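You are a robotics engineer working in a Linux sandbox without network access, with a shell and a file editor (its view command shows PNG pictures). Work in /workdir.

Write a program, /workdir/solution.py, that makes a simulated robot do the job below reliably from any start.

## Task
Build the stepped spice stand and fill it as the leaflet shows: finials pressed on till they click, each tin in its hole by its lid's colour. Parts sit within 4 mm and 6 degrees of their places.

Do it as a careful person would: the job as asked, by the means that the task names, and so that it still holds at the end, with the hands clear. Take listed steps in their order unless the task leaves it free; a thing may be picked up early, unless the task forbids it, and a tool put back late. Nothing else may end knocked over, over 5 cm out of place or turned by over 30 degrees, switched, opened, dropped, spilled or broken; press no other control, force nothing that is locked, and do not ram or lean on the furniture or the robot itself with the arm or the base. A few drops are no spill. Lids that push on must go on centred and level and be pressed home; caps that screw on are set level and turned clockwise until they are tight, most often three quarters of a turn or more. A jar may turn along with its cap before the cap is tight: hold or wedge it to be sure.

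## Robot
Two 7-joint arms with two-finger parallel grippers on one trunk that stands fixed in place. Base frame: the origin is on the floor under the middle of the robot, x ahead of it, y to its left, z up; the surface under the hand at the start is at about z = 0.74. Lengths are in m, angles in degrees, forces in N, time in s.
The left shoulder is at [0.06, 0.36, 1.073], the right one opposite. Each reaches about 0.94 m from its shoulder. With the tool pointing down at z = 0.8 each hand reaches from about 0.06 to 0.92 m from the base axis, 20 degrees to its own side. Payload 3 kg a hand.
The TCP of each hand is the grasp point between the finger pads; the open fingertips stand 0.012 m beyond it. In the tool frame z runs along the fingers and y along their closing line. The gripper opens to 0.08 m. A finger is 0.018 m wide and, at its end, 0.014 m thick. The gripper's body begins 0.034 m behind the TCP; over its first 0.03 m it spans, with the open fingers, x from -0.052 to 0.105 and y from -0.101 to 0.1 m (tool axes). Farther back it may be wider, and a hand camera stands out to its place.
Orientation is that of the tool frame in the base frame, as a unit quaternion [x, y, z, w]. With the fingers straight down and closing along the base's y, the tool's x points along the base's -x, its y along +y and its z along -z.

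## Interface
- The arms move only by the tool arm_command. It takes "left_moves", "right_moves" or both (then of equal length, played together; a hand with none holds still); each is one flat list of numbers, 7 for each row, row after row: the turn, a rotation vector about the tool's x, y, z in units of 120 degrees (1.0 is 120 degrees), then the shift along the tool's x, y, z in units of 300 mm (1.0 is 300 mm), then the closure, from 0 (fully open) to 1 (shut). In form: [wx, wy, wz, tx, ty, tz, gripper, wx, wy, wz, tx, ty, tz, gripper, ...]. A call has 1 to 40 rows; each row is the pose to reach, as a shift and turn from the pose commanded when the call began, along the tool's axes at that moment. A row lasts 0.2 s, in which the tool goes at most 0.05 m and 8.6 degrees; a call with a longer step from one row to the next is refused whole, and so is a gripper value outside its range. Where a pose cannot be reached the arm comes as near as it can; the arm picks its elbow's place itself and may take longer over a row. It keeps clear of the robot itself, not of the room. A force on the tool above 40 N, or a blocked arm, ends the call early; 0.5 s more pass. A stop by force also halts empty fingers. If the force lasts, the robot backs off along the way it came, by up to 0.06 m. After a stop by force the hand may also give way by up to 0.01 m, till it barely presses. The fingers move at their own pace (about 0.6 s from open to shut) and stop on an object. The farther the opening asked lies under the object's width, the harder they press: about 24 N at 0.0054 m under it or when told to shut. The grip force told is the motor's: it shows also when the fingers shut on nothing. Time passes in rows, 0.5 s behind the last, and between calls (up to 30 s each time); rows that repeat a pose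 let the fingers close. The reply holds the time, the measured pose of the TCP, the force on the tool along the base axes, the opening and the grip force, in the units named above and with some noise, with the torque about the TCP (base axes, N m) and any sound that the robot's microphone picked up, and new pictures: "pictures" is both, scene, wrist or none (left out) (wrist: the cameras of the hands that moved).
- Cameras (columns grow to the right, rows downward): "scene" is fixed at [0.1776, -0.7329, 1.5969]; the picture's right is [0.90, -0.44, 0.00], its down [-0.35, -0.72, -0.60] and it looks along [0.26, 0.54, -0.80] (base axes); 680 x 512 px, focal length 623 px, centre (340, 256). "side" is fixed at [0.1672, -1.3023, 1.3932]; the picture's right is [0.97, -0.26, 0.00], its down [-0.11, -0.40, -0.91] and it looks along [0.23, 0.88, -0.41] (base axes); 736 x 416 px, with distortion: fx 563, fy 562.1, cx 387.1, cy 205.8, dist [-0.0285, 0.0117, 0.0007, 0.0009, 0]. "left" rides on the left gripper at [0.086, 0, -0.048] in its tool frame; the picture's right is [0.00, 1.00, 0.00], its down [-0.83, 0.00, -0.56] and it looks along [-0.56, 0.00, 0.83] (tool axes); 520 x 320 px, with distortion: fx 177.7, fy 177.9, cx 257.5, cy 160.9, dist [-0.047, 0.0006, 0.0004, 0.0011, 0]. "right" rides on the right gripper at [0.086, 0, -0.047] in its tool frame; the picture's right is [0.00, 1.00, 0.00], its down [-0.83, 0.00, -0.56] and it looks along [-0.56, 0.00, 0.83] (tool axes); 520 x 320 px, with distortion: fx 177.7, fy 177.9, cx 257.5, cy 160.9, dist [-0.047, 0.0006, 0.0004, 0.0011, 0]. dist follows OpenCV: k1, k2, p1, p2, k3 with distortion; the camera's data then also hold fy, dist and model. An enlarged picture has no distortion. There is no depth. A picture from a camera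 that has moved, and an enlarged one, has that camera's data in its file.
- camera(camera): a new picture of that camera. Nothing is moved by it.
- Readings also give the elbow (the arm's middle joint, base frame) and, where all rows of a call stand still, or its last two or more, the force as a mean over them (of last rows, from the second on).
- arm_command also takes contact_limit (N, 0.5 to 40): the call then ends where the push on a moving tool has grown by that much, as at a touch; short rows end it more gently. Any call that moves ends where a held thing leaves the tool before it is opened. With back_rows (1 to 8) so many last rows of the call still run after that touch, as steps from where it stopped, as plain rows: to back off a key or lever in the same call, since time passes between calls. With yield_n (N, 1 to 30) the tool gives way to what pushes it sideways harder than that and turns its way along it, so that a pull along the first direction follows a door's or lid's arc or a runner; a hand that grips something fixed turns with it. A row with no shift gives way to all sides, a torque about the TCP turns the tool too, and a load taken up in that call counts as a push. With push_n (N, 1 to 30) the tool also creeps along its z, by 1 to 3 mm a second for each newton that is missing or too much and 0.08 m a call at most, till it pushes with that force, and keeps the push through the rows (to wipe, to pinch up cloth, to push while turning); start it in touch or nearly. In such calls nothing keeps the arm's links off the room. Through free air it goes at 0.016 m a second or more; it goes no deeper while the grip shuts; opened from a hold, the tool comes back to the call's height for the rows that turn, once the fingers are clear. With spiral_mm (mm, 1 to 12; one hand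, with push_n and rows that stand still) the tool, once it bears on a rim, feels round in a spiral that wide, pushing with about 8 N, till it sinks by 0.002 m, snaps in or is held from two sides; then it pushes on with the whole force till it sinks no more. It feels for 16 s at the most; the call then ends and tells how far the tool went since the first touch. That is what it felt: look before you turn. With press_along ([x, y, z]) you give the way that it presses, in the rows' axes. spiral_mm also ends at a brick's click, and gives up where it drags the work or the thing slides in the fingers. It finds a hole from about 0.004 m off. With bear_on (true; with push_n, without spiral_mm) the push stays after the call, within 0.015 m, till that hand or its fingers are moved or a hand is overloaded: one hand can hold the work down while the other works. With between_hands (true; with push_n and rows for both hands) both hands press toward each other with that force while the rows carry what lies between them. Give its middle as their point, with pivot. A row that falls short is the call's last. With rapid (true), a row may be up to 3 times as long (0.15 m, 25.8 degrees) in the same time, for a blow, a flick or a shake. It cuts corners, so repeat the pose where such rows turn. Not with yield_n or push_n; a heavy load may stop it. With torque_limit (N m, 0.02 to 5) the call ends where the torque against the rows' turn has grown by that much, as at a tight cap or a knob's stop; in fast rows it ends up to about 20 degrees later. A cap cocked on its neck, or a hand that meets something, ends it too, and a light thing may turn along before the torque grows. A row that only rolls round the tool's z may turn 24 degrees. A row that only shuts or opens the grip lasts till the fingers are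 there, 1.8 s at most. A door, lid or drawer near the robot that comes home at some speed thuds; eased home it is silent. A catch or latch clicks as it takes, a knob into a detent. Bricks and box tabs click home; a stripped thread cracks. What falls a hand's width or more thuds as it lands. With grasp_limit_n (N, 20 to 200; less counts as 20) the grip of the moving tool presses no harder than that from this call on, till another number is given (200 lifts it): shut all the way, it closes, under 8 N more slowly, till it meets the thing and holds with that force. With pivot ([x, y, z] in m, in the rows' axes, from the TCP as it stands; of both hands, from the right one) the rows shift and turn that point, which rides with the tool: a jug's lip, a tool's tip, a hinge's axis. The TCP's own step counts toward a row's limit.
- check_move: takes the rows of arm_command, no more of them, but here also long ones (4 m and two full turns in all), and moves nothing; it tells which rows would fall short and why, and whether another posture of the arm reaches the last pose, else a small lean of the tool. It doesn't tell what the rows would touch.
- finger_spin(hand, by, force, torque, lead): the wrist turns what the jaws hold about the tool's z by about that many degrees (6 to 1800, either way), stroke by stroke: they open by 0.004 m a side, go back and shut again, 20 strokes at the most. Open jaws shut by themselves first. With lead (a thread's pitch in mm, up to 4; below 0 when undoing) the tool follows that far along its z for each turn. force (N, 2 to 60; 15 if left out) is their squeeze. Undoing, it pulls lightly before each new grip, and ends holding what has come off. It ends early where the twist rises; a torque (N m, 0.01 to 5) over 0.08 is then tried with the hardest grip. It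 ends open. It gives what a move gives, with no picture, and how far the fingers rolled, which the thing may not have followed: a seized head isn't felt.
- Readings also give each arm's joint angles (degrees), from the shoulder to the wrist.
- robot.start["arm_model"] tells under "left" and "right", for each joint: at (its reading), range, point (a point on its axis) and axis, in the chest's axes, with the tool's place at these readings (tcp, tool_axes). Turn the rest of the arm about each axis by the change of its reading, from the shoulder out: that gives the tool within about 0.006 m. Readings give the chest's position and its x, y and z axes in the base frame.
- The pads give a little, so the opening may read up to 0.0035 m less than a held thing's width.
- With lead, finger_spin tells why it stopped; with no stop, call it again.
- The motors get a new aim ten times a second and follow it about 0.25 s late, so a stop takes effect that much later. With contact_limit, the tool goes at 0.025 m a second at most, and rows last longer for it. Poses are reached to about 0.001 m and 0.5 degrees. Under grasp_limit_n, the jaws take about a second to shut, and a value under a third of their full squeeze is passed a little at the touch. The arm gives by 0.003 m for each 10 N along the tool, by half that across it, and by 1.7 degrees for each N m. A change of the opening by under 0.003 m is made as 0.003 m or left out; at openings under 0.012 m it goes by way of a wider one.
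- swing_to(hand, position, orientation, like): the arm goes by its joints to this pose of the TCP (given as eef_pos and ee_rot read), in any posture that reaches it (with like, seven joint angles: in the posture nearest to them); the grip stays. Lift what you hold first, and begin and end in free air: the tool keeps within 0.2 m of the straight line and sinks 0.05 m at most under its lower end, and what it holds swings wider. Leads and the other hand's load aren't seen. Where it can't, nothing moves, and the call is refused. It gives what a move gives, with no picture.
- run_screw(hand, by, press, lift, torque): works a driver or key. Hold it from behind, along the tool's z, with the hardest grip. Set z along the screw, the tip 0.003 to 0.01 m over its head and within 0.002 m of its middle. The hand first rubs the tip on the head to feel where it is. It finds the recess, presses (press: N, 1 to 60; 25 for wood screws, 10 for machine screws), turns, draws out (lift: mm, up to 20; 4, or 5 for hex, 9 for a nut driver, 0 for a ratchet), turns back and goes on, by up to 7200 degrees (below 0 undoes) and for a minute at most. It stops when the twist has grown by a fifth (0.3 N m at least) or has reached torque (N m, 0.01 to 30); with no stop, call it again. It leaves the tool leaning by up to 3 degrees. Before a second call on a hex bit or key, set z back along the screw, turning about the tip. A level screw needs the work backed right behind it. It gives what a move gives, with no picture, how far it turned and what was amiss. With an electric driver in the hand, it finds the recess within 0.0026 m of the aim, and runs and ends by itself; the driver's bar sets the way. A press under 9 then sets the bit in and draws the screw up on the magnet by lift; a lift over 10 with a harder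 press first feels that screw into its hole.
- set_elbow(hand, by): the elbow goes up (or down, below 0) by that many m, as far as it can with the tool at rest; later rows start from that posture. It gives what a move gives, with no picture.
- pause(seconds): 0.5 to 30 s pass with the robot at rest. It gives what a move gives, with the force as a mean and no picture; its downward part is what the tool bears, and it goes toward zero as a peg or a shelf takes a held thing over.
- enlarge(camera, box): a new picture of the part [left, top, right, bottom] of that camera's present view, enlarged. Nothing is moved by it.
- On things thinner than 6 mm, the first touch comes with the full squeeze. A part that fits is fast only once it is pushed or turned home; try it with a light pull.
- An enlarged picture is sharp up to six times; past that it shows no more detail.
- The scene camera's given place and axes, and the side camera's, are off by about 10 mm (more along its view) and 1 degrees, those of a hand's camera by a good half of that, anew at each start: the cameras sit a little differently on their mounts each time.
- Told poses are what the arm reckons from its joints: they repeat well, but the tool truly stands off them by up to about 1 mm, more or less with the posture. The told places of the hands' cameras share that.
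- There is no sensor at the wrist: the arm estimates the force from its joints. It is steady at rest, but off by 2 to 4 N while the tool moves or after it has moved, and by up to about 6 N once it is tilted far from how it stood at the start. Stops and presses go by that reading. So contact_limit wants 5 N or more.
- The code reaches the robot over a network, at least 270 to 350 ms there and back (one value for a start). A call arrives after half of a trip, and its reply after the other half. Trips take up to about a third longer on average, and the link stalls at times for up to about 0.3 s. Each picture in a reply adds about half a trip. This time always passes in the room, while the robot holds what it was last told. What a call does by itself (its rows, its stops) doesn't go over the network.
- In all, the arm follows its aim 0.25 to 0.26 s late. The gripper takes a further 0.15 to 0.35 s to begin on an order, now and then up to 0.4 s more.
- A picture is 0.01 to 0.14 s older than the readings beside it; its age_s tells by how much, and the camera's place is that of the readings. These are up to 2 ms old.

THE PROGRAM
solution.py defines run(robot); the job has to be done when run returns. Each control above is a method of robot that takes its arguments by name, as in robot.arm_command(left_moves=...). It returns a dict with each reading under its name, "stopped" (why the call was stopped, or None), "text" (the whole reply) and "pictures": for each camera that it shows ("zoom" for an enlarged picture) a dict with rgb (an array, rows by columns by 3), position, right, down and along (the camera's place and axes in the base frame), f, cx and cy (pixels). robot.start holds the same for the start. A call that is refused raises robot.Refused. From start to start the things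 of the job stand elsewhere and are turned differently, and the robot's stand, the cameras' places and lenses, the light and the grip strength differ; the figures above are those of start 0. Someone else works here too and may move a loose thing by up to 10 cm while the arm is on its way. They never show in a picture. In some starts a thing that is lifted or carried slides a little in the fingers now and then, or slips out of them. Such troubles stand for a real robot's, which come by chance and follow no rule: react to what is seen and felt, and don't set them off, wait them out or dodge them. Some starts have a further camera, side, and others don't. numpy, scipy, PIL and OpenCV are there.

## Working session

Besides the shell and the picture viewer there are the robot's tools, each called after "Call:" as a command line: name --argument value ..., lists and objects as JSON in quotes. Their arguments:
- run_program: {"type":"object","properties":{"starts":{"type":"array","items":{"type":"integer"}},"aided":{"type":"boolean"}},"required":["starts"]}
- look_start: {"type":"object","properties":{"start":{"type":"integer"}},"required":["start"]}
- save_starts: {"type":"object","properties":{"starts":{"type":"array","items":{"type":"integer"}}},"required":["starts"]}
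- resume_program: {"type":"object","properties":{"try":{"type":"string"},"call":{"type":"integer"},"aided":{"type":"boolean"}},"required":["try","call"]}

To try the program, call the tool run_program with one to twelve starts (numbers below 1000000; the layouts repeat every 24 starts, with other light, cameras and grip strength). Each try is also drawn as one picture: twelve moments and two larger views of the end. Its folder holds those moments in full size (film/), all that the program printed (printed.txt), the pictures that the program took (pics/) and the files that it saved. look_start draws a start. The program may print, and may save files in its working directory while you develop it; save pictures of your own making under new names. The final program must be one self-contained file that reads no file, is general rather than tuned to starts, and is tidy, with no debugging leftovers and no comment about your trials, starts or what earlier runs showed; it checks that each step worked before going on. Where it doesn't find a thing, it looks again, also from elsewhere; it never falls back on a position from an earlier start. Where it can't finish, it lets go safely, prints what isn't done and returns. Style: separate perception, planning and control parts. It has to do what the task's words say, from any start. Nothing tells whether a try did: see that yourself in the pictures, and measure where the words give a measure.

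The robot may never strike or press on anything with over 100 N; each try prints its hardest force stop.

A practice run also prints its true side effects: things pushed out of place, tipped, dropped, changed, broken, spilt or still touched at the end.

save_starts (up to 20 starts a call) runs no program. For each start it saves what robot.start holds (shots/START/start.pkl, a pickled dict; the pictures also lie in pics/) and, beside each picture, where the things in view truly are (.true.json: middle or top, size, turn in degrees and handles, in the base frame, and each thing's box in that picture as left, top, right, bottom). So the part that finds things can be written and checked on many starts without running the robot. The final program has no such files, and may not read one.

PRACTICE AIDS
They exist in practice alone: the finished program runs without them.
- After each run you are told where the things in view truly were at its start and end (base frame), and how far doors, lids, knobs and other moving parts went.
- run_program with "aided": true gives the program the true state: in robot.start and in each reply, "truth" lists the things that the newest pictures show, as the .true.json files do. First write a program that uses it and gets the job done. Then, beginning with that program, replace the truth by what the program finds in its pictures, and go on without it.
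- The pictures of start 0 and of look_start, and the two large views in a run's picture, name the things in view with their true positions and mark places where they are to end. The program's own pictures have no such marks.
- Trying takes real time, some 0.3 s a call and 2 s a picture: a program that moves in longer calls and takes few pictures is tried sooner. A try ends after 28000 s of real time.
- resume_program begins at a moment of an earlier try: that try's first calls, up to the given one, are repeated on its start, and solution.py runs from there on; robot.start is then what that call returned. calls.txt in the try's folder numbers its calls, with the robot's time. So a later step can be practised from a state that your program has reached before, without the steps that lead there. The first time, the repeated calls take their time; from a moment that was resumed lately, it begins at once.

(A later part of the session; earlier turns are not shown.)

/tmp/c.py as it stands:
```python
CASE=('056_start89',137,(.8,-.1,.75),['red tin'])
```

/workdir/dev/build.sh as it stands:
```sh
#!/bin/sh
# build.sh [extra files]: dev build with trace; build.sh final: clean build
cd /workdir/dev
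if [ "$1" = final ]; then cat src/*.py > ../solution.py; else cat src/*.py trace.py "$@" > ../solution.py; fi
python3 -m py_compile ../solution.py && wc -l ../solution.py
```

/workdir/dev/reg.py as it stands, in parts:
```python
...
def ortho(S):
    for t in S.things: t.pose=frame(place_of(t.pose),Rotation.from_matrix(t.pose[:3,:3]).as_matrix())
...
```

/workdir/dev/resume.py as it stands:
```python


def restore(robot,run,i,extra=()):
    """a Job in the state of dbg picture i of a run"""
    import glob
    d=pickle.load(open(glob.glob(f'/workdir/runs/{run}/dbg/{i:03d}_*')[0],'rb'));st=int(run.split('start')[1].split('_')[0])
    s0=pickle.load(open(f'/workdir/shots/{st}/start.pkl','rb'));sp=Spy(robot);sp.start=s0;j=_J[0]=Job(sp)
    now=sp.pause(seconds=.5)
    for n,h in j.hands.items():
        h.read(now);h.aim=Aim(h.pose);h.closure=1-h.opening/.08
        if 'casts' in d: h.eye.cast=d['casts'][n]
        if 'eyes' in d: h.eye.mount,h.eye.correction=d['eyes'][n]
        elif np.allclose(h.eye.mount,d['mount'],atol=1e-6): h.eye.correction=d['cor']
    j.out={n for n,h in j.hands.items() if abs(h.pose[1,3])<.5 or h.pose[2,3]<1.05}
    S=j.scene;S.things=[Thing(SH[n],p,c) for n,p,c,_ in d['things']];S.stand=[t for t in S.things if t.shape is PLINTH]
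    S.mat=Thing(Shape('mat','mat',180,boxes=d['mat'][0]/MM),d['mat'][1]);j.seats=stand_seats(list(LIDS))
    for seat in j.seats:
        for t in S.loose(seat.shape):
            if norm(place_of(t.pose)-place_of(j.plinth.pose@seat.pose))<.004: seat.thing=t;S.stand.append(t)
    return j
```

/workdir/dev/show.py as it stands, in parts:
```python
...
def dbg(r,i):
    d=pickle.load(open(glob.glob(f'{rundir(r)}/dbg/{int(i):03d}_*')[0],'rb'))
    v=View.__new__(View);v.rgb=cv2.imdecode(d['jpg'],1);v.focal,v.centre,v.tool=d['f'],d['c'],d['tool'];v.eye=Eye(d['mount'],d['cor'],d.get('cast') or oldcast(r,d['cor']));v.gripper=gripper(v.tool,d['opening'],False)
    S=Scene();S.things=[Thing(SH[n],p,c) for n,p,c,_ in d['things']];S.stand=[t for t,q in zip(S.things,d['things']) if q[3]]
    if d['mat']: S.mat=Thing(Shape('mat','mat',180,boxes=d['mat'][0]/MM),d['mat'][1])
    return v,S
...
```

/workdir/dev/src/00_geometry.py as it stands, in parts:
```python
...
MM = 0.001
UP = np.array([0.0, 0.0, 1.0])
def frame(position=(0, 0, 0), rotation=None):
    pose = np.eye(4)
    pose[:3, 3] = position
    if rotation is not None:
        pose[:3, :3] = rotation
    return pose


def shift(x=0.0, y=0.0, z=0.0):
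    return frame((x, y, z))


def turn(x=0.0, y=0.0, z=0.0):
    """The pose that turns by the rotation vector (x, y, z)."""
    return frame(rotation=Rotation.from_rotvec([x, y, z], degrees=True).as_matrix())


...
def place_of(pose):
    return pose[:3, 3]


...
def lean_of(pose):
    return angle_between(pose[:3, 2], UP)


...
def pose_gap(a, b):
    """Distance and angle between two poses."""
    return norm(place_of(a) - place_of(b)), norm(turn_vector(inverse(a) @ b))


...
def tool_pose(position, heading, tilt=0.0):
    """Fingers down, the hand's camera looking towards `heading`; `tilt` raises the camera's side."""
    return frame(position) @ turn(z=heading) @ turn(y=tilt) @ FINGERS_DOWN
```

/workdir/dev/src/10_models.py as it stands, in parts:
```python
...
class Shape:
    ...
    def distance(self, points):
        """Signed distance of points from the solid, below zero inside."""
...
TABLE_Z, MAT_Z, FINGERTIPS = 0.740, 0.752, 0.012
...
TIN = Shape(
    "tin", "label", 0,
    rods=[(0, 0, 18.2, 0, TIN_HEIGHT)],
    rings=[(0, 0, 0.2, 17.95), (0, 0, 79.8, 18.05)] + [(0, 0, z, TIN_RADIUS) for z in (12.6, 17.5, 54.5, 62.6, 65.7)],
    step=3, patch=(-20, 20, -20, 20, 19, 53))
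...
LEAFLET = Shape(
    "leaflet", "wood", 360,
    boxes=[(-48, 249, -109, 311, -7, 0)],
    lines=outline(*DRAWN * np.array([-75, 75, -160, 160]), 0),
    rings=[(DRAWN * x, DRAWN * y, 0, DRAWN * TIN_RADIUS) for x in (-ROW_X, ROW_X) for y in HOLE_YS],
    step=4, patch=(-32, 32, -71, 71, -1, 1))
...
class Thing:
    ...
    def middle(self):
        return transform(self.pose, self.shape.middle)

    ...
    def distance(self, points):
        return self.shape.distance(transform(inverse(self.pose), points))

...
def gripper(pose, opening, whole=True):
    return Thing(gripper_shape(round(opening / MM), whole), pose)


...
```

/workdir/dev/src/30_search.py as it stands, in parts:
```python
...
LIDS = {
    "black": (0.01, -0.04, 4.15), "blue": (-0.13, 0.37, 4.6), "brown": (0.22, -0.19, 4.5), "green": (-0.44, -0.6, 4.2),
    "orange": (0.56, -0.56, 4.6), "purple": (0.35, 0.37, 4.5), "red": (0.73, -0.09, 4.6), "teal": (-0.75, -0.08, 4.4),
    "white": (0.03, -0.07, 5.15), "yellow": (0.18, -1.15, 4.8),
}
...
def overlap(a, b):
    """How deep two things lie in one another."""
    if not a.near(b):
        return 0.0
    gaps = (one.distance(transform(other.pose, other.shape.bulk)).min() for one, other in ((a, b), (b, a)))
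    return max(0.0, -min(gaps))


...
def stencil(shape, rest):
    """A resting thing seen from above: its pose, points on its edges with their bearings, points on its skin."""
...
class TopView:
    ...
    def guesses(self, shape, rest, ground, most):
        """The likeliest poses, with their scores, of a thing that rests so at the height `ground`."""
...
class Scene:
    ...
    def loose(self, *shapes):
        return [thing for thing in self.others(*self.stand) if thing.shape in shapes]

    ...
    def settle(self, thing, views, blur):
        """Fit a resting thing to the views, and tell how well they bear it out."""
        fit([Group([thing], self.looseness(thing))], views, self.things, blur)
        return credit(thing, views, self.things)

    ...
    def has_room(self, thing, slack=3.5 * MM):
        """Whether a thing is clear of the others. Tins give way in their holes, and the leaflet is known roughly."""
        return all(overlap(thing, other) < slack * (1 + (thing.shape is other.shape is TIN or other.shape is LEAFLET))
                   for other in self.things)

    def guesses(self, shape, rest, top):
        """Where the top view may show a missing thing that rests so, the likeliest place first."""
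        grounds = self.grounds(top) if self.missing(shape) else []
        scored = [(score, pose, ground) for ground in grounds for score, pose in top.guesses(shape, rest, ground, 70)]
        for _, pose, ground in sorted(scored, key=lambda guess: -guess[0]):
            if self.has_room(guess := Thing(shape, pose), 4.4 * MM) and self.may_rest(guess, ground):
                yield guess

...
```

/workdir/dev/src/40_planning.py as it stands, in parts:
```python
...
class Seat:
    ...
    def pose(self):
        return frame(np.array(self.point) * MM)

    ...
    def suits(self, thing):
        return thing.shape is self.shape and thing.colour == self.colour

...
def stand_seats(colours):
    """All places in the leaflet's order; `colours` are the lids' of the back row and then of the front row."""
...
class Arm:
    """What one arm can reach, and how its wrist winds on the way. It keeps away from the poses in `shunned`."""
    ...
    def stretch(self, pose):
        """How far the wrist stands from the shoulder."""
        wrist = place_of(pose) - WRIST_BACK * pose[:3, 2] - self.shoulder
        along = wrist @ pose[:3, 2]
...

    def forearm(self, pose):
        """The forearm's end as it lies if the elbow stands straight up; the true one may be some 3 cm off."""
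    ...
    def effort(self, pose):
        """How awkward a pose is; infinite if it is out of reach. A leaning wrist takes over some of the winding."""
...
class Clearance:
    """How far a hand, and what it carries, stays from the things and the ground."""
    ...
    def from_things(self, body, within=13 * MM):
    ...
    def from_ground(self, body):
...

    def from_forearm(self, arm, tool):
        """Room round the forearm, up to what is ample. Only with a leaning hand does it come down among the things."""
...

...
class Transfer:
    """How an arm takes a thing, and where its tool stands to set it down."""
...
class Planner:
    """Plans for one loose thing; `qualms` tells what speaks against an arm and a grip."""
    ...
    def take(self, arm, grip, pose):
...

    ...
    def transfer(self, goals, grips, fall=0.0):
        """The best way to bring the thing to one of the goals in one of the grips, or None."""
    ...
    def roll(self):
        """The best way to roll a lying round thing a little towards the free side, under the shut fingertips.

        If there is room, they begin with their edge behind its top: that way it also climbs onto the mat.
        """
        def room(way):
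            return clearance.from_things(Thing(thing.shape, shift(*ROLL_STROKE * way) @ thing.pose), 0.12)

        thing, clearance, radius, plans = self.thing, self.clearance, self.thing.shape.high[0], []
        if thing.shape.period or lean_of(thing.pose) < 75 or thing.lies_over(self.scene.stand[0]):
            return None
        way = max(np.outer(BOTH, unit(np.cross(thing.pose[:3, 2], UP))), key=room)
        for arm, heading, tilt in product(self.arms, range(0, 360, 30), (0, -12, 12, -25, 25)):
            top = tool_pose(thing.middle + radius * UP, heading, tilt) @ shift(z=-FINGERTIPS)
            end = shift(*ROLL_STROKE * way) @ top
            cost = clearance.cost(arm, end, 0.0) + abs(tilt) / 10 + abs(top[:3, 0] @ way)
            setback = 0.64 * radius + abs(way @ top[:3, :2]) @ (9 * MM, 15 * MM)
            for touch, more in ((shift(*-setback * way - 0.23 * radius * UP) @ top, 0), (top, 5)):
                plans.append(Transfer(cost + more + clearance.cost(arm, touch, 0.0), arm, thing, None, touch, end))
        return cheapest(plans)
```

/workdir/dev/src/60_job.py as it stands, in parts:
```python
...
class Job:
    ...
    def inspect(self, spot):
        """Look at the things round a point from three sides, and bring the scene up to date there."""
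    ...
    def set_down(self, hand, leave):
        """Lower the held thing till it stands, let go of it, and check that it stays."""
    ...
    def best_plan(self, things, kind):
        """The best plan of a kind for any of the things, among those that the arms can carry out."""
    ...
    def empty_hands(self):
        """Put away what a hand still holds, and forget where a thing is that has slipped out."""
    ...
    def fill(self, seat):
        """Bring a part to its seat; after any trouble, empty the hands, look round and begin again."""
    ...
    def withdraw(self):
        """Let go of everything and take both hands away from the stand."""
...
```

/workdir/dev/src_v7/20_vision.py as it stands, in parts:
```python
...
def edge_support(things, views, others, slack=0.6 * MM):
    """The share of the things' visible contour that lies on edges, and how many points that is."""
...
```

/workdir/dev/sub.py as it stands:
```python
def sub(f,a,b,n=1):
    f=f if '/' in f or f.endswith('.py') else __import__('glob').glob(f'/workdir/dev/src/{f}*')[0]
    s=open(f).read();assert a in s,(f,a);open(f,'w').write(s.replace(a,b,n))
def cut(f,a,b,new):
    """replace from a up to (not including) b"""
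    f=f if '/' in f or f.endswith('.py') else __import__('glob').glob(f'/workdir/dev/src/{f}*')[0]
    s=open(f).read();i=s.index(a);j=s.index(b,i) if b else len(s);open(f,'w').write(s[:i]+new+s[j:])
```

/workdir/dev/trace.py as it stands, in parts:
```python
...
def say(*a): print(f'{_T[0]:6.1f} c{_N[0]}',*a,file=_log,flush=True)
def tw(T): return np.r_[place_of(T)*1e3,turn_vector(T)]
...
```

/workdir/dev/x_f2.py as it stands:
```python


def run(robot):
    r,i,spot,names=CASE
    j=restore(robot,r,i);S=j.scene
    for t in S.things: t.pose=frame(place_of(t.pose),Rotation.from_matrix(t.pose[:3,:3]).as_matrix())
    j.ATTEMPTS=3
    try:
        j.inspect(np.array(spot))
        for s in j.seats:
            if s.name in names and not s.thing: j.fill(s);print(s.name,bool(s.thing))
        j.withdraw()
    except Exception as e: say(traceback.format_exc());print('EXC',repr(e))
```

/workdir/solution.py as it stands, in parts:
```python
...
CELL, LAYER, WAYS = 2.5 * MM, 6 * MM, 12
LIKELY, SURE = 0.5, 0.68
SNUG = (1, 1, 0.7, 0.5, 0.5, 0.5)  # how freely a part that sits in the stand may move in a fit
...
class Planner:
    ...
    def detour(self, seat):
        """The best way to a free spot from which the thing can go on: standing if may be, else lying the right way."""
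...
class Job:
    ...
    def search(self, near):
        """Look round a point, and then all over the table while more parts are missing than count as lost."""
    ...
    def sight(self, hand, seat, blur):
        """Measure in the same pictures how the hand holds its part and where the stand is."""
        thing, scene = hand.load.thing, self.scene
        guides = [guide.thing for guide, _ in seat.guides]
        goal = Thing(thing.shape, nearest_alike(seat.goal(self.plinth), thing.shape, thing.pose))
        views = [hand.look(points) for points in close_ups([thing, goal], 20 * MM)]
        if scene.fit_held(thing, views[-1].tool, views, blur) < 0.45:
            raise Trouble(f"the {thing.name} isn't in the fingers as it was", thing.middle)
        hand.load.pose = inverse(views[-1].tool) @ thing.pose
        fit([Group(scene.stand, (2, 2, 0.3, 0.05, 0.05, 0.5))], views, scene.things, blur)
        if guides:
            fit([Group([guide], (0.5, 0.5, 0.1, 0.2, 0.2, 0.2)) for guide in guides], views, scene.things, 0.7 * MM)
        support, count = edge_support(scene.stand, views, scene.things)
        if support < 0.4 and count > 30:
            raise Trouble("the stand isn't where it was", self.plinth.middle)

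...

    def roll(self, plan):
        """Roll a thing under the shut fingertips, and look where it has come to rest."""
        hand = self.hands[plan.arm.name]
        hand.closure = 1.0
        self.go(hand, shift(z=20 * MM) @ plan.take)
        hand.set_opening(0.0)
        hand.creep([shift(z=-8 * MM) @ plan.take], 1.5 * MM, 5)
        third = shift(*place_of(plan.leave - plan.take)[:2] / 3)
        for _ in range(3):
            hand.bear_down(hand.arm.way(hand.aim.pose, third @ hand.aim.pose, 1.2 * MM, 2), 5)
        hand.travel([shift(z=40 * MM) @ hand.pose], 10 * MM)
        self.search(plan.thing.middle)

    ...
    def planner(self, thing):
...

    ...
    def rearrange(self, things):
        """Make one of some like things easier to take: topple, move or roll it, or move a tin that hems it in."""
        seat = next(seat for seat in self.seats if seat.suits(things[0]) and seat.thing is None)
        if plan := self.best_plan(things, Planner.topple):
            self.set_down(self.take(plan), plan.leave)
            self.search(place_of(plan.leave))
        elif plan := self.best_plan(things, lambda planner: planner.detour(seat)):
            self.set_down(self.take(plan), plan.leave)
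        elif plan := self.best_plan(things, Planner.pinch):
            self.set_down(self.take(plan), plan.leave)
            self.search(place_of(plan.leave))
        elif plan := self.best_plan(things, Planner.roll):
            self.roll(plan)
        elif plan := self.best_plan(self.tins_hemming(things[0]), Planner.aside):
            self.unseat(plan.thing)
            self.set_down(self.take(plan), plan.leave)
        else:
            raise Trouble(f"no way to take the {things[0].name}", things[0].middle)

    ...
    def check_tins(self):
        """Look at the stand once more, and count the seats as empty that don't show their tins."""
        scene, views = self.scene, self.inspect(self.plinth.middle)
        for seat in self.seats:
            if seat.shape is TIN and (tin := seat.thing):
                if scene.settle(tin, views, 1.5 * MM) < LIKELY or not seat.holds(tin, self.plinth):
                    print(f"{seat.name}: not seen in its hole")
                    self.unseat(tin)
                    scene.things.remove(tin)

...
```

```bash
cd /workdir/dev; cat > /tmp/ed.py <<'EOF'
from sub import *
cut('30','''        return all(overlap(thing, other) < slack * (1 +''','''    def guesses(self, shape, rest, top)''','''        leeway = {LEAFLET: 4, TIN: 2 if thing.shape is TIN else 1}
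        return all(overlap(thing, other) < slack * leeway.get(other.shape, 1) for other in self.things)

''')
EOF
./py /tmp/ed.py; wc -l ../runs/067_start89/calls.txt; grep -n " 51[0-9]\.\| 50[0-9]\." ../runs/067_start89/calls.txt | cut -c1-120;  echo "CASE=('067_start89',5,(.8,-.0,.75),['yellow tin'])" > /tmp/c.py; ./build.sh resume.py /tmp/c.py x_f2.py
```

```text
321 ../runs/067_start89/calls.txt
248:248 502.1 s arm_command
249:249 505.7 s arm_command
250:250 507.7 s arm_command
251:251 510.9 s arm_command
252:252 511.2 s enlarge
253:253 513.0 s arm_command
254:254 513.3 s enlarge
255:255 514.9 s arm_command
256:256 515.1 s enlarge
2209 ../solution.py
```

Call:
resume_program --try "067_start89" --call 256

```text
start 89: the program ran to its end; ended at 550 s after 20 calls; force stops 0; side effects: none; picture: runs/068_start89/film.png
truly, at the start (base frame, m): rack plinth middle [0.514, -0.045, 0.769], turned -90.0 degrees; stepped side middle [0.504, -0.245, 0.799], turned -90.0 degrees; stepped side middle [0.504, -0.295, 0.799], turned -90.0 degrees; riser block middle [0.686, -0.415, 0.769], turned 157.0 degrees; holed rail middle [0.647, -0.045, 0.756], turned -90.0 degrees; holed rail middle [0.757, -0.044, 0.756], turned 84.0 degrees; basil tin middle [0.665, 0.168, 0.792], turned -105.0 degrees; caraway tin middle [0.519, 0.268, 0.792], turned 93.0 degrees; chilli tin middle [0.591, 0.256, 0.792], turned -125.0 degrees; fennel tin middle [0.737, 0.207, 0.792], turned -13.0 degrees; juniper tin middle [0.444, 0.255, 0.792], turned -31.0 degrees; mace tin middle [0.597, 0.168, 0.792], turned -71.0 degrees; mustard tin middle [0.762, 0.337, 0.758], turned -180.0 degrees; nigella tin middle [0.461, 0.168, 0.792], turned -88.0 degrees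; sesame tin middle [0.705, 0.289, 0.78], turned 165.0 degrees; sumac tin middle [0.529, 0.168, 0.792], turned -105.0 degrees
truly, at the end (base frame, m): rack plinth middle [0.514, -0.045, 0.769], turned -90.0 degrees; stepped side middle [0.513, -0.181, 0.807], turned -90.0 degrees; stepped side middle [0.513, 0.093, 0.807], turned -90.0 degrees; riser block middle [0.544, -0.044, 0.789], turned -90.0 degrees; holed rail middle [0.482, -0.044, 0.806], turned 90.0 degrees; holed rail middle [0.544, -0.044, 0.841], turned 90.0 degrees; basil tin middle [0.665, 0.168, 0.792], turned -105.0 degrees; caraway tin middle [0.519, 0.268, 0.792], turned 93.0 degrees; chilli tin middle [0.591, 0.256, 0.792], turned -125.0 degrees; fennel tin middle [0.737, 0.207, 0.792], turned -13.0 degrees; juniper tin middle [0.444, 0.255, 0.792], turned -31.0 degrees; mace tin middle [0.597, 0.168, 0.792], turned -71.0 degrees; mustard tin middle [0.823, -0.004, 0.758], turned 174.0 degrees; nigella tin middle [0.461, 0.168, 0.792], turned -88.0 degrees; sesame tin middle [0.705, 0.289, 0.78], turned 165.0 degrees; sumac tin middle [0.529, 0.168, 0.792], turned -105.0 degrees
yellow tin: no way to take the yellow tin
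yellow tin: no way to take the yellow tin
yellow tin: no way to take the yellow tin
yellow tin False
```

```bash
cd /workdir/dev; grep -v "    arm" ../runs/068_start89/trace.txt | cut -c1-200 | head; cat > /tmp/x.py <<'EOF'
from reg import *
v,S=dbg('068_start89',1);ortho(S)
arms=[Arm(n,(0,0,1.073)) for n in('right','left')]
t=[t for t in S.loose(TIN) if t.colour=='yellow'][0];print(t.middle);C=Clearance(S,t)
for arm in arms:
  for hd,tilt in((0,0),(0,-12),(0,-25),(0,-35),(180,12),(180,25),(180,35)):
    top=tool_pose(t.middle+.0182*UP,hd,tilt)@shift(z=-FINGERTIPS);h=gripper(top,0)
    print(arm.name,hd,tilt,round(arm.effort(top),1),round(arm.stretch(top),3),round(C.from_things(h)*1e3,1),round(C.from_ground(h)*1e3,1),round(C.from_forearm(arm,top),3))
L=S.loose(LEAFLET)[0]
for i in range(1,30):
    v,S=dbg('056_start89',i)
    if i in(1,):print(tw(S.loose(LEAFLET)[0].pose))
EOF
./py /tmp/x.py
```

```text
 516.6 c1    pau r 1 [0 0 0] {'seconds': 0.5} -> [ 359.5 -560.3 1078.7] F [0.3, -3.3, -0.5] w 0.024 0.1 q [-37, -34, 3, 150, 2, 64, -35]
 522.2 c7 INSPECT [ 0.8 -0. ] gone [] new [('yellow tin', [824.0, -3.0, 758.0], 90)] missing {} #1
 522.2 c7 TROUBLE bring no way to take the yellow tin
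 534.0 c13 INSPECT [ 0.82 -0.  ] gone [] new [] missing {} #5
 534.0 c13 TROUBLE bring no way to take the yellow tin
 542.9 c19 INSPECT [ 0.82 -0.  ] gone [] new [] missing {} #9
 542.9 c19 TROUBLE bring no way to take the yellow tin
[ 0.824 -0.003  0.758]
right 0 0 inf 0.759 -2.6 36.1 0.08
right 0 -12 inf 0.723 10.8 34.2 0.08
right 0 -25 1.9 0.691 12.7 21.1 0.024
right 0 -35 1.0 0.674 13.0 0.3 -0.012
right 180 12 inf 0.723 -13.5 34.2 0.08
right 180 25 2.3 0.691 -4.1 32.3 0.024
right 180 35 1.4 0.674 12.9 30.9 -0.012
left 0 0 inf 0.762 -2.6 36.1 0.08
left 0 -12 inf 0.726 10.8 34.2 0.08
left 0 -25 2.0 0.694 12.7 21.1 0.024
left 0 -35 1.2 0.677 13.0 0.3 -0.011
left 180 12 inf 0.726 -13.5 34.2 0.08
left 180 25 2.4 0.694 -4.1 32.3 0.024
left 180 35 1.6 0.677 12.9 30.9 -0.011
[ 845.742 -183.825  786.434    0.177  -60.976   -3.162]
```

```bash
cd /workdir/dev; cat > /tmp/x.py <<'EOF'
from reg import *
v,S=dbg('068_start89',1);ortho(S)
arms=[Arm(n,(0,0,1.073)) for n in('right','left')]
t=[t for t in S.loose(TIN) if t.colour=='yellow'][0];print(t.middle);C=Clearance(S,t)
for arm in arms:
  for hd,tilt in product((0,30,-30),(-18,-21,-24)):
    top=tool_pose(t.middle+.0182*UP,hd,tilt)@shift(z=-FINGERTIPS);h=gripper(top,0);fa=arm.forearm(top)
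    near=min(S.things,key=lambda x:fa.distance(x.surface).min())
    print(arm.name,hd,tilt,round(arm.effort(top),1),round(arm.stretch(top),3),round(C.from_things(h)*1e3,1),round(C.from_ground(h)*1e3,1),round(C.from_forearm(arm,top),3),near.name,round(C.from_forearm(arm,shift(x=-.032)@top),3))
EOF
./py /tmp/x.py
```

```text
[ 0.824 -0.003  0.758]
right 0 -18 inf 0.707 11.8 33.3 0.058 holed rail 0.043
right 0 -21 2.3 0.7 12.1 29.5 0.043 holed rail 0.029
right 0 -24 2.0 0.693 12.5 23.2 0.029 holed rail 0.016
right 30 -18 inf 0.702 -3.7 33.3 0.08 holed rail 0.066
right 30 -21 1.8 0.694 -2.8 29.5 0.072 holed rail 0.058
right 30 -24 1.4 0.687 -1.8 23.2 0.062 holed rail 0.049
right -30 -18 inf 0.727 -2.0 33.3 0.063 holed rail 0.047
right -30 -21 inf 0.722 -0.6 29.5 0.051 holed rail 0.036
right -30 -24 inf 0.718 0.4 23.2 0.039 holed rail 0.026
left 0 -18 inf 0.71 11.8 33.3 0.058 holed rail 0.042
left 0 -21 inf 0.703 12.1 29.5 0.043 holed rail 0.029
left 0 -24 2.1 0.696 12.5 23.2 0.029 holed rail 0.016
left 30 -18 inf 0.73 -3.7 33.3 0.063 holed rail 0.047
left 30 -21 inf 0.726 -2.8 29.5 0.051 holed rail 0.036
left 30 -24 inf 0.722 -1.8 23.2 0.039 holed rail 0.026
left -30 -18 inf 0.704 -2.0 33.3 0.08 holed rail 0.066
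left -30 -21 1.9 0.697 -0.6 29.5 0.071 holed rail 0.057
left -30 -24 1.6 0.69 0.4 23.2 0.06 green tin 0.048
```

```bash
cd /workdir/dev; cat > /tmp/ed.py <<'EOF'
from sub import *
sub('40','range(0, 360, 30), (0, -12, 12, -25, 25))','range(0, 360, 15), range(-28, 29, 7))')
EOF
./py /tmp/ed.py; cat > /tmp/x.py <<'EOF'
from reg import *
v,S=dbg('068_start89',1);ortho(S)
arms=[Arm(n,(0,0,1.073)) for n in('right','left')]
t=[t for t in S.loose(TIN) if t.colour=='yellow'][0];t0=time.time()
p=Planner(S,arms,t,lambda a,g:0).roll();print(time.time()-t0,p and (p.cost,p.arm.name,tw(p.take),tw(p.leave)))
EOF
./py /tmp/x.py;./build.sh resume.py /tmp/c.py x_f2.py
```

```text
0.4008345603942871 None
2209 ../solution.py
```

```bash
cd /workdir/dev; grep -n " 47[0-9]\." ../runs/067_start89/calls.txt | cut -c1-120; cat > x_g1.py <<'EOF'


def run(robot):
    j=restore(robot,'067_start89',2);S=j.scene
    for t in S.things: t.pose=frame(place_of(t.pose),Rotation.from_matrix(t.pose[:3,:3]).as_matrix())
    j.ATTEMPTS=3
    try:
        t=[t for t in S.loose(TIN) if lean_of(t.pose)>60][0]
        goals=[shift(.745,-.17,MAT_Z)@turn(z=h)@stencil(TIN,1)[0] for h in(2,182)]
        plan=j.best_plan([t],lambda p:p.transfer(goals,p.leaning))
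        try: j.set_down(j.take(plan),plan.leave)
        except Trouble as e:
            j.empty_hands();j.inspect(e.place);t=[x for x in S.loose(TIN) if x.colour==t.colour][0]
        h=j.hands['right']
        for k in range(3):
            if t.middle[2]<.765: break
            top=tool_pose(t.middle+(-.012,0,.017),0,-12)@shift(z=-FINGERTIPS)
            j.roll(Transfer(0,h.arm,t,None,top,shift(x=.05)@top))
            t=[x for x in S.loose(TIN) if x.colour==t.colour][0];say('NOW',t.middle,lean_of(t.pose))
        say('GUTTER')
        for s in j.seats:
            if s.suits(t): j.fill(s);print(s.name,bool(s.thing))
        j.withdraw()
    except Exception as e: say(traceback.format_exc());print('EXC',repr(e))
EOF
./build.sh resume.py x_g1.py
```

```text
238:238 471.1 s arm_command
239:239 471.4 s enlarge
240:240 473.2 s arm_command
241:241 473.5 s enlarge
242:242 474.8 s arm_command
243:243 475.1 s enlarge
2219 ../solution.py
```

Call:
resume_program --try "067_start89" --call 243

```text
start 89: the program ran to its end; ended at 749 s after 128 calls; force stops 0; side effects: none; picture: runs/069_start89/film.png
truly, at the start (base frame, m): rack plinth middle [0.514, -0.045, 0.769], turned -90.0 degrees; stepped side middle [0.504, -0.245, 0.799], turned -90.0 degrees; stepped side middle [0.504, -0.295, 0.799], turned -90.0 degrees; riser block middle [0.686, -0.415, 0.769], turned 157.0 degrees; holed rail middle [0.647, -0.045, 0.756], turned -90.0 degrees; holed rail middle [0.757, -0.044, 0.756], turned 84.0 degrees; basil tin middle [0.665, 0.168, 0.792], turned -105.0 degrees; caraway tin middle [0.519, 0.268, 0.792], turned 93.0 degrees; chilli tin middle [0.591, 0.256, 0.792], turned -125.0 degrees; fennel tin middle [0.737, 0.207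, 0.792], turned -13.0 degrees; juniper tin middle [0.444, 0.255, 0.792], turned -31.0 degrees; mace tin middle [0.597, 0.168, 0.792], turned -71.0 degrees; mustard tin middle [0.762, 0.337, 0.758], turned -180.0 degrees; nigella tin middle [0.461, 0.168, 0.792], turned -88.0 degrees; sesame tin middle [0.705, 0.289, 0.78], turned 165.0 degrees; sumac tin middle [0.529, 0.168, 0.792], turned -105.0 degrees
truly, at the end (base frame, m): rack plinth middle [0.514, -0.045, 0.769], turned -90.0 degrees; stepped side middle [0.513, -0.181, 0.807], turned -90.0 degrees; stepped side middle [0.513, 0.093, 0.807], turned -90.0 degrees; riser block middle [0.544, -0.044, 0.789], turned -90.0 degrees; holed rail middle [0.482, -0.044, 0.806], turned 90.0 degrees; holed rail middle [0.544, -0.044, 0.841], turned 90.0 degrees; basil tin middle [0.665, 0.168, 0.792], turned -105.0 degrees; caraway tin middle [0.519, 0.268, 0.792], turned 93.0 degrees; chilli tin middle [0.591, 0.256, 0.792], turned -125.0 degrees; fennel tin middle [0.737, 0.207, 0.792], turned -13.0 degrees; juniper tin middle [0.444, 0.255, 0.792], turned -31.0 degrees; mace tin middle [0.597, 0.168, 0.792], turned -71.0 degrees; mustard tin middle [0.482, -0.147, 0.812], turned 76.0 degrees; nigella tin middle [0.461, 0.168, 0.792], turned -88.0 degrees; sesame tin middle [0.705, 0.289, 0.78], turned 165.0 degrees; sumac tin middle [0.529, 0.168, 0.792], turned -105.0 degrees
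yellow tin: no way to bring the yellow tin to its place
yellow tin: the yellow tin slipped out of the fingers
yellow tin True
```

```bash
cd /workdir/dev; grep -v "    arm" ../runs/069_start89/trace.txt | cut -c1-200 | head -40; grep -B1 push_n ../runs/069_start89/trace.txt | sed 's/, .press_along[^}]*//' | cut -c1-150
```

```text
 476.6 c1    pau r 1 [0 0 0] {'seconds': 0.5} -> [ 359.7 -560.2 1078.7] F [-0.7, -1.6, 0.6] w 0.024 0.1 q [-37, -34, 3, 150, 2, 64, -35]
 480.5 c4 TAKE yellow tin right 7.1 [-6.5  0.  40. ] at [755.48  -2.09 769.55] lean 90 92 92
 490.9 c8 TOOK yellow tin moved [ 0.08  1.24 -0.66  0.08 -0.01  0.  ] cr 0.86 [ 0.17 -0.77  4.9 ] #1
 499.4 c13 SETDOWN
 528.4 c26 INSPECT [ 0.74 -0.17] gone ['yellow tin'] new [('yellow tin', [762.0, -172.0, 770.0], 90)] missing {} #2
 528.4 c26 ROLLED yellow tin right [ 728.93 -171.47  799.59    0.    168.      0.  ] [ 778.93 -171.47  799.59]
 528.4 c26 NOW [ 0.76 -0.17  0.77] 89.97975016627794
 560.5 c39 INSPECT [ 0.76 -0.17] gone ['yellow tin'] new [('yellow tin', [812.0, -171.0, 758.0], 90)] missing {} #5
 560.5 c39 ROLLED yellow tin right [ 747.91 -171.91  798.36    0.    168.      0.  ] [ 797.91 -171.91  798.36]
 560.5 c39 NOW [ 0.81 -0.17  0.76] 90.08104889253566
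 560.5 c39 GUTTER
 592.3 c54 INSPECT [ 0.81 -0.17] gone ['yellow tin'] new [('yellow tin', [797.0, -171.0, 758.0], 91)] missing {} #8
 592.3 c54 ROLLED yellow tin right [ 810.73 -171.8   788.1   -22.59  171.57    1.38] [ 778.82 -169.34  788.1 ]
 628.5 c69 INSPECT [ 0.8  -0.17] gone ['yellow tin'] new [('yellow tin', [768.0, -170.0, 770.0], 91)] missing {} #11
 628.5 c69 ROLLED yellow tin right [ 818.11 -172.53  784.01  -21.68  164.68    2.66] [ 761.81 -170.87  788.19]
 628.5 c71 TAKE yellow tin right 6.5 [-6.5  0.  40. ] at [ 768.39 -170.08  770.38] lean 91 90 90
 644.2 c75 TOOK yellow tin moved [-1.   -0.18  0.48 -0.54  0.59  0.  ] cr 0.84 [ 0.17 -0.78  4.93] #14
 653.1 c80 SETDOWN
 658.7 c83 TAKE yellow tin left 6.7 [ 0.  0. 65.] at [710.72 -17.9  770.42] lean 90 90 -105
 670.5 c87 TOOK yellow tin moved [-0.31 -1.13  0.99  0.16  0.04 -0.  ] cr 0.96 [ 0.2  -1.21  4.88] #15
 685.8 c93 SETDOWN
 685.8 c93 TROUBLE bring no way to bring the yellow tin to its place
 695.4 c99 INSPECT [ 0.51 -0.05] gone [] new [] missing {} #17
 695.4 c101 TAKE yellow tin left 3.3 [ 0.  0. 77.] at [690.41 -56.88 792.38] lean 0 -75 -150
 705.9 c105 TOOK yellow tin moved [ 0.35 -0.14 -0.58  0.04  0.01 -0.01] cr 0.87 [ 0.2  -1.01  4.87] #20
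 707.8 c106 TROUBLE insert the yellow tin slipped out of the fingers
 719.8 c113 INSPECT [ 0.65 -0.14] gone [] new [('yellow tin', [678.0, -80.0, 792.0], 0)] missing {} #22
 719.8 c115 TAKE yellow tin right 2.7 [ 0.  0. 77.] at [677.71 -80.1  792.12] lean 0 60 30
 730.6 c119 TOOK yellow tin moved [ 0.27 -0.05  0.21 -0.44  0.28 -0.17] cr 0.82 [ 0.2  -1.29  4.83] #25
 734.4 c121 sight yellow tin slid [-0.99 -1.25 -0.13 -0.11  0.43 -0.  ] stand [ 0.72 -0.38  0.02  0.1 ] goal [ 0.98 -0.08  0.09  0.1 ] off [-1.25 -0.63 64.28  0.02  0.67 -0.  ] cr 0.82 0.75 #26
 736.6 c123 sight yellow tin slid [ 0.07 -0.13 -0.03 -0.15 -0.07  0.  ] stand [ 0.03 -0.18 -0.01 -0.01] goal [-0.05 -0.08  0.06 -0.01] off [-1.19  0.75 43.45  0.39  0.23 -0.  ] cr 0.88 0.78 #27
 742.4 c124 INSERTED yellow tin [ 0.69 -0.19  0.27 -0.08 -0.1  -0.  ]
 745.4 c127 SEATED yellow tin True [-0.14  0.07 -0.27  0.3   0.33  0.  ] 0.79 #28 cpu 32
 509.1 c16    arm r 19 [ 5.4  0.  27.4] {'contact_limit': 5} -> [ 729.7 -171.2  798.8] F [0.2, -0.6, -1.0] w 0.0 22.8 q [14, 43, 2, 101, -11, 25, 25] 
 512.7 c17    arm r 14 [-16.3   0.1   3.5] {'push_n': 5} -> [ 745.6 -170.6  800.3] F [-1.2, -1.6, 7.8] w 0.0 22.4 q [13, 45, 3, 97, -11, 26, 24]
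 516.3 c18    arm r 14 [-16.3   0.    3.5] {'push_n': 5} -> [ 762.4 -169.9  802.3] F [1.1, -1.1, 5.3] w 0.0 22.5 q [13, 48, 3, 92, -10, 29, 23]
 519.9 c19    arm r 14 [-16.3   0.    3.5] {'push_n': 5} -> [ 778.7 -169.6  801.6] F [0.5, 1.2, 5.8] w 0.0 22.8 q [12, 50, 3, 87, -10, 31, 22]
--
 541.5 c29    arm r 19 [ 5.9  0.1 27.2] {'contact_limit': 5} -> [ 748.3 -172.   798.3] F [0.9, -2.0, -0.9] w 0.0 22.5 q [13, 46, 2, 96, -10, 27, 23] s
 545.2 c30    arm r 14 [-16.3   0.    3.5] {'push_n': 5} -> [ 765.  -171.4  799.6] F [-1.2, -4.8, 6.5] w 0.0 22.4 q [13, 48, 2, 92, -10, 29, 22]
 548.8 c31    arm r 14 [-16.3   0.    3.6] {'push_n': 5} -> [ 781.3 -171.   801.3] F [0.0, -3.3, 5.5] w 0.0 22.7 q [13, 50, 3, 87, -9, 31, 22]
 552.4 c32    arm r 14 [-16.3   0.    3.5] {'push_n': 5} -> [ 798.9 -171.2  798.5] F [2.3, -3.0, 3.1] w 0.0 23.0 q [12, 54, 3, 81, -9, 34, 21]
--
 576.2 c44    arm r 19 [ 3.5 -0.2 27.7] {'contact_limit': 5} -> [ 810.8 -171.6  789.4] F [1.1, -3.0, 0.8] w 0.0 22.2 q [10, 59, 6, 71, -7, 43, 3] stop
 578.8 c45    arm r 9 [10.   3.5 -1.2] {'push_n': 5} -> [ 801.2 -170.9  788.6] F [0.7, -2.5, 4.8] w 0.0 23.0 q [10, 57, 6, 75, -8, 41, 4]
 581.4 c46    arm r 9 [10.   3.5 -1.3] {'push_n': 5} -> [ 790.5 -170.   788.1] F [1.5, -2.6, 4.6] w 0.0 22.7 q [10, 55, 6, 78, -8, 40, 4]
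 584.0 c47    arm r 9 [10.   3.6 -1.3] {'push_n': 5} -> [ 780.4 -169.9  787.1] F [2.0, -2.5, 4.9] w 0.0 23.0 q [10, 54, 6, 82, -8, 38, 4]
--
 608.1 c59    arm r 19 [ 6.2  0.1 27. ] {'contact_limit': 5} -> [ 818.7 -172.2  785. ] F [2.9, -2.9, -1.2] w 0.0 22.6 q [10, 58, 5, 76, -8, 33, 3] sto
 612.1 c60    arm r 16 [17.5  5.4 -4.3] {'push_n': 5} -> [ 803.3 -172.2  797.9] F [8.6, -3.3, 10.3] w 0.0 22.6 q [10, 54, 5, 82, -8, 30, 4]
 616.1 c61    arm r 16 [17.4  5.3 -4.5] {'push_n': 5} -> [ 781.6 -172.   802.3] F [2.6, -3.3, 5.4] w 0.0 22.8 q [10, 50, 5, 89, -8, 28, 4]
 620.1 c62    arm r 16 [17.5  5.4 -4.4] {'push_n': 5} -> [ 762.1 -171.4  800.3] F [0.4, -3.4, 5.0] w 0.0 22.5 q [11, 47, 5, 94, -8, 25, 6]
```

```bash
cd /workdir/dev; grep -h "CHECK" ../runs/056*/trace.txt ../runs/043*/trace.txt | cut -c1-150; grep -B3 -A8 "CHECK" ../runs/056_start87/trace.txt | grep -v "    arm" | cut -c1-200; cat > /tmp/x.py <<'EOF'
from reg import *
for run,i in [('060_start89',25),('062_start89',18),('069_start89',17)]:
    V=[dbg(run,k)[0] for k in range(i,i+3)];S=dbg(run,i)[1];ortho(S)
    seats=stand_seats(list(LIDS));out=[]
    for s in seats[9:]:
      for col in('black','brown'):
        t=Thing(TIN,S.stand[0].pose@s.pose,col);p0=t.pose;S.things.append(t);S.stand.append(t)
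        c=S.settle(t,V,1.5*MM);out.append((round(float(c),2),round(float(edge_support([t],V,S.things)[0]),2),round(float(pose_gap(p0,t.pose)[0]*1e3),1)));S.things.pop();S.stand.pop()
    print(run,out)
EOF
./py /tmp/x.py
```

```text
 676.7 c353 CHECK [0.8  0.77 0.85 0.83 0.9  0.8  0.69 0.69 0.68 0.86] [1.3 1.  1.4 1.4 1.5 1.  2.9 2.4 2.  2. ]
 634.6 c338 CHECK [0.85 0.75 0.88 0.87 0.9  0.8  0.66 0.74 0.7  0.86] [0.5 0.8 1.9 0.6 0.6 0.8 2.2 2.2 1.2 1.4]
 697.6 c364 CHECK [0.71 0.67 0.7  0.68 0.74 0.68 0.62 0.53 0.62 0.67] [1.9 0.9 1.2 1.1 1.3 1.4 2.6 2.8 1.8 1.3]
 771.3 c407 CHECK [0.88 0.82 0.88 0.84 0.89 0.86 0.79 0.77 0.72 0.87] [1.9 1.4 1.4 2.  1.4 1.7 0.9 0.9 1.  0.7]
 702.0 c371 CHECK [0.61 0.52 0.6  0.61 0.71 0.57 0.6  0.59 0.65] [1.8 2.3 1.2 1.1 1.5 0.8 0.7 2.1 1. ]
 808.0 c402 CHECK [0.82 0.77 0.82 0.81 0.86 0.76 0.73 0.7  0.7  0.8 ] [2.  2.3 1.5 1.1 1.8 1.  0.6 2.2 1.9 1.2]
 743.6 c395 CHECK [0.83 0.83 0.86 0.8  0.9  0.79 0.74 0.81 0.67 0.84] [0.3 0.4 0.7 0.4 1.1 0.9 0.7 2.  1.  0.9]
1894.7 c951 CHECK [0.89 0.83 0.89 0.93 0.82 0.75 0.79 0.76 0.83] [0.6 0.7 1.  0.9 1.  1.8 0.4 1.  0.5]
3059.3 c1554 CHECK [0.77 0.72 0.77 0.84 0.69 0.64 0.64 0.65 0.78] [1.  0.6 1.  0.9 1.1 1.8 1.1 0.7 0.5]
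4341.8 c2186 CHECK [0.77 0.72 0.76 0.83 0.69 0.63 0.64 0.65 0.79] [1.2 0.7 1.2 0.8 1.2 2.  1.5 0.6 0.7]
 665.1 c367 CHECK [0.58 0.52 0.58 0.61 0.69 0.66 0.57 0.61 0.65] [1.4 1.8 1.5 2.2 0.9 1.  1.4 2.3 1.8]
 732.4 c385 CHECK [0.59 0.5  0.6  0.6  0.67 0.69 0.57 0.5  0.61 0.63] [1.3 1.8 1.8 2.3 1.1 0.8 1.3 1.8 2.4 2.3]
 837.5 c428 CHECK [0.79 0.73 0.83 0.77 0.86 0.75 0.69 0.76 0.65 0.82] [2.6 1.6 1.7 1.7 1.8 1.1 0.2 2.8 1.5 1.7]
 843.8 c426 CHECK [0.75 0.71 0.76 0.71 0.81 0.66 0.61 0.67 0.63 0.79] [0.2 0.7 0.3 0.6 0.6 1.5 0.9 1.6 0.8 1.3]
 829.4 c423 CHECK [0.74 0.65 0.76 0.74 0.78 0.7  0.62 0.56 0.6  0.72] [0.2 0.9 1.3 1.3 1.6 1.4 1.  0.7 1.8 2.1]
 625.5 c357 CHECK [0.87 0.73 0.82 0.8  0.89 0.83 0.65 0.67 0.68 0.78] [1.1 0.6 0.2 0.9 0.5 0.9 1.6 2.4 1.5 1.5]
 657.8 c363 CHECK [0.85 0.79 0.84 0.83 0.88 0.79 0.8  0.76 0.69 0.87] [0.7 0.7 1.3 1.1 1.1 0.4 0.6 0.4 2.3 1.1]
 625.8 c356 CHECK [0.84 0.78 0.88 0.83 0.88 0.76 0.71 0.76 0.68 0.85] [1.1 1.3 0.6 0.7 0.8 0.8 2.3 2.7 1.5 1.4]
 651.8 c363 CHECK [0.77 0.67 0.82 0.76 0.84 0.77 0.7  0.68 0.65 0.79] [1.1 1.1 1.1 0.7 0.4 1.1 1.3 2.5 1.5 2.2]
 726.8 c398 CHECK [0.87 0.76 0.87 0.82 0.91 0.8  0.76 0.78 0.73 0.83] [1.4 0.9 0.6 0.7 0.9 2.4 0.6 0.6 1.8 1.4]
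 646.1 c359 CHECK [0.84 0.74 0.82 0.78 0.86 0.82 0.67 0.71 0.66 0.78] [1.2 1.5 1.9 1.1 1.6 1.1 0.8 2.  1.  1.5]
 632.9 c348 CHECK [0.75 0.68 0.75 0.71 0.8  0.73 0.66 0.62 0.62 0.78] [0.7 0.1 0.4 1.2 0.7 1.2 1.2 0.7 2.2 1.4]
 782.8 c401 CHECK [0.85 0.74 0.84 0.81 0.87 0.8  0.7  0.69 0.73 0.82] [1.5 0.9 0.5 0.4 1.3 1.  0.9 0.9 0.5 0.7]
 798.0 c397 CHECK [0.67 0.61 0.74 0.67 0.76 0.59 0.58 0.51 0.6  0.75] [1.4 0.4 1.3 0.6 1.  1.4 1.5 1.8 2.  1.7]
 698.7 c368 CHECK [0.84 0.78 0.83 0.81 0.87 0.87 0.68 0.68 0.71 0.8 ] [1.2 1.2 1.  0.7 0.9 0.9 1.6 2.  1.8 2.1]
 623.9 c346 CHECK [0.86 0.79 0.86 0.84 0.89 0.8  0.72 0.76 0.66 0.84] [1.  0.9 1.8 1.9 1.2 0.7 1.7 2.7 2.2 2.4]
 627.7 c341 CHECK [0.7  0.57 0.68 0.69 0.8  0.69 0.63 0.53 0.62 0.73] [1.3 0.2 1.  0.6 1.9 0.8 0.9 2.  2.2 2.3]
 625.9 c339 CHECK [0.87 0.77 0.84 0.82 0.9  0.82 0.74 0.75 0.72 0.86] [1.6 0.7 0.6 0.5 0.5 1.6 0.7 1.1 0.5 0.9]
 702.0 c371 INSPECT [ 0.49 -0.01] gone [] new [] missing {} #117
 702.0 c371 CHECK [0.61 0.52 0.6  0.61 0.71 0.57 0.6  0.59 0.65] [1.8 2.3 1.2 1.1 1.5 0.8 0.7 2.1 1. ]
 719.6 c377 INSPECT [ 0.49 -0.01] gone [] new [] missing {'tin': 1} #120
 747.6 c383 INSPECT [0.46 0.01] gone [] new [] missing {'tin': 1} #123
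--
 808.0 c402 INSPECT [ 0.49 -0.01] gone [] new [] missing {} #132
 808.0 c402 CHECK [0.82 0.77 0.82 0.81 0.86 0.76 0.73 0.7  0.7  0.8 ] [2.  2.3 1.5 1.1 1.8 1.  0.6 2.2 1.9 1.2]
 814.6 c403 END 19
060_start89 [(0.12, 0.12, 2.3), (0.12, 0.12, 2.3), (0.22, 0.22, 2.6), (0.22, 0.22, 2.6), (0.11, 0.11, 2.0), (0.11, 0.11, 2.0), (0.24, 0.24, 3.3), (0.24, 0.24, 3.3), (0.14, 0.14, 1.8), (0.14, 0.14, 1.8), (0.24, 0.24, 2.8), (0.24, 0.24, 2.8), (0.3, 0.3, 3.3), (0.3, 0.3, 3.3), (0.27, 0.27, 2.4), (0.27, 0.27, 2.4), (0.24, 0.24, 1.3), (0.24, 0.24, 1.3), (0.21, 0.21, 1.5), (0.21, 0.21, 1.5)]
062_start89 [(0.1, 0.1, 0.4), (0.1, 0.1, 0.4), (0.2, 0.2, 2.6), (0.2, 0.2, 2.6), (0.1, 0.1, 0.4), (0.1, 0.1, 0.4), (0.24, 0.24, 3.3), (0.24, 0.24, 3.3), (0.13, 0.13, 1.6), (0.13, 0.13, 1.6), (0.21, 0.21, 2.7), (0.21, 0.21, 2.7), (0.29, 0.29, 3.3), (0.29, 0.29, 3.3), (0.25, 0.25, 1.4), (0.25, 0.25, 1.4), (0.24, 0.24, 3.0), (0.24, 0.24, 3.0), (0.22, 0.22, 1.2), (0.22, 0.22, 1.2)]
069_start89 [(0.14, 0.14, 0.2), (0.14, 0.14, 0.2), (0.23, 0.23, 2.7), (0.23, 0.23, 2.7), (0.21, 0.21, 0.8), (0.21, 0.21, 0.8), (0.25, 0.25, 3.8), (0.25, 0.25, 3.8), (0.11, 0.11, 0.5), (0.11, 0.11, 0.5), (0.02, 0.24, 3.3), (0.24, 0.24, 3.3), (0.29, 0.29, 3.3), (0.29, 0.29, 3.3), (0.26, 0.26, 2.2), (0.26, 0.26, 2.2), (0.28, 0.28, 4.0), (0.28, 0.28, 4.0), (0.23, 0.23, 3.7), (0.23, 0.23, 3.7)]
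```

```bash
cd /workdir/dev; cat > /tmp/ed.py <<'EOF'
from sub import *
sub('30','LIKELY, SURE = 0.5, 0.68','FAINT, LIKELY, SURE = 0.4, 0.5, 0.68  # grades of how well the pictures bear a thing out')
sub('60','if scene.settle(tin, views, 1.5 * MM) < LIKELY or','if scene.settle(tin, views, 1.5 * MM) < FAINT or')
sub('60','if support < 0.4 and count > 30','if support < FAINT and count > 30')
cut('60','        """Make one of some like things easier','        elif plan := self.best_plan(things, Planner.roll)','''        """Make one of some like things easier to take: move, tip or roll it, or move a tin that hems it in."""
        seat = next(seat for seat in self.seats if seat.suits(things[0]) and seat.thing is None)
        if plan := self.best_plan(things, Planner.topple):
            self.tip_over(plan)
        elif plan := self.best_plan(things, lambda planner: planner.detour(seat)):
            self.set_down(self.take(plan), plan.leave)
        elif plan := self.best_plan(things, Planner.pinch):
            self.tip_over(plan)
''')
sub('60','''    def roll(self, plan):''','''    def tip_over(self, plan):
        """Set a thing down at a slant, and look how it has come to rest."""
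        self.set_down(self.take(plan), plan.leave)
        self.search(place_of(plan.leave))

    def roll(self, plan):''')
EOF
./py /tmp/ed.py; awk 'length>120{print FILENAME": "FNR}' src/*.py; ./build.sh; python3 -m pyflakes ../solution.py 2>&1 | head -5
```

```text
2178 ../solution.py
python3.13: No module named pyflakes
```

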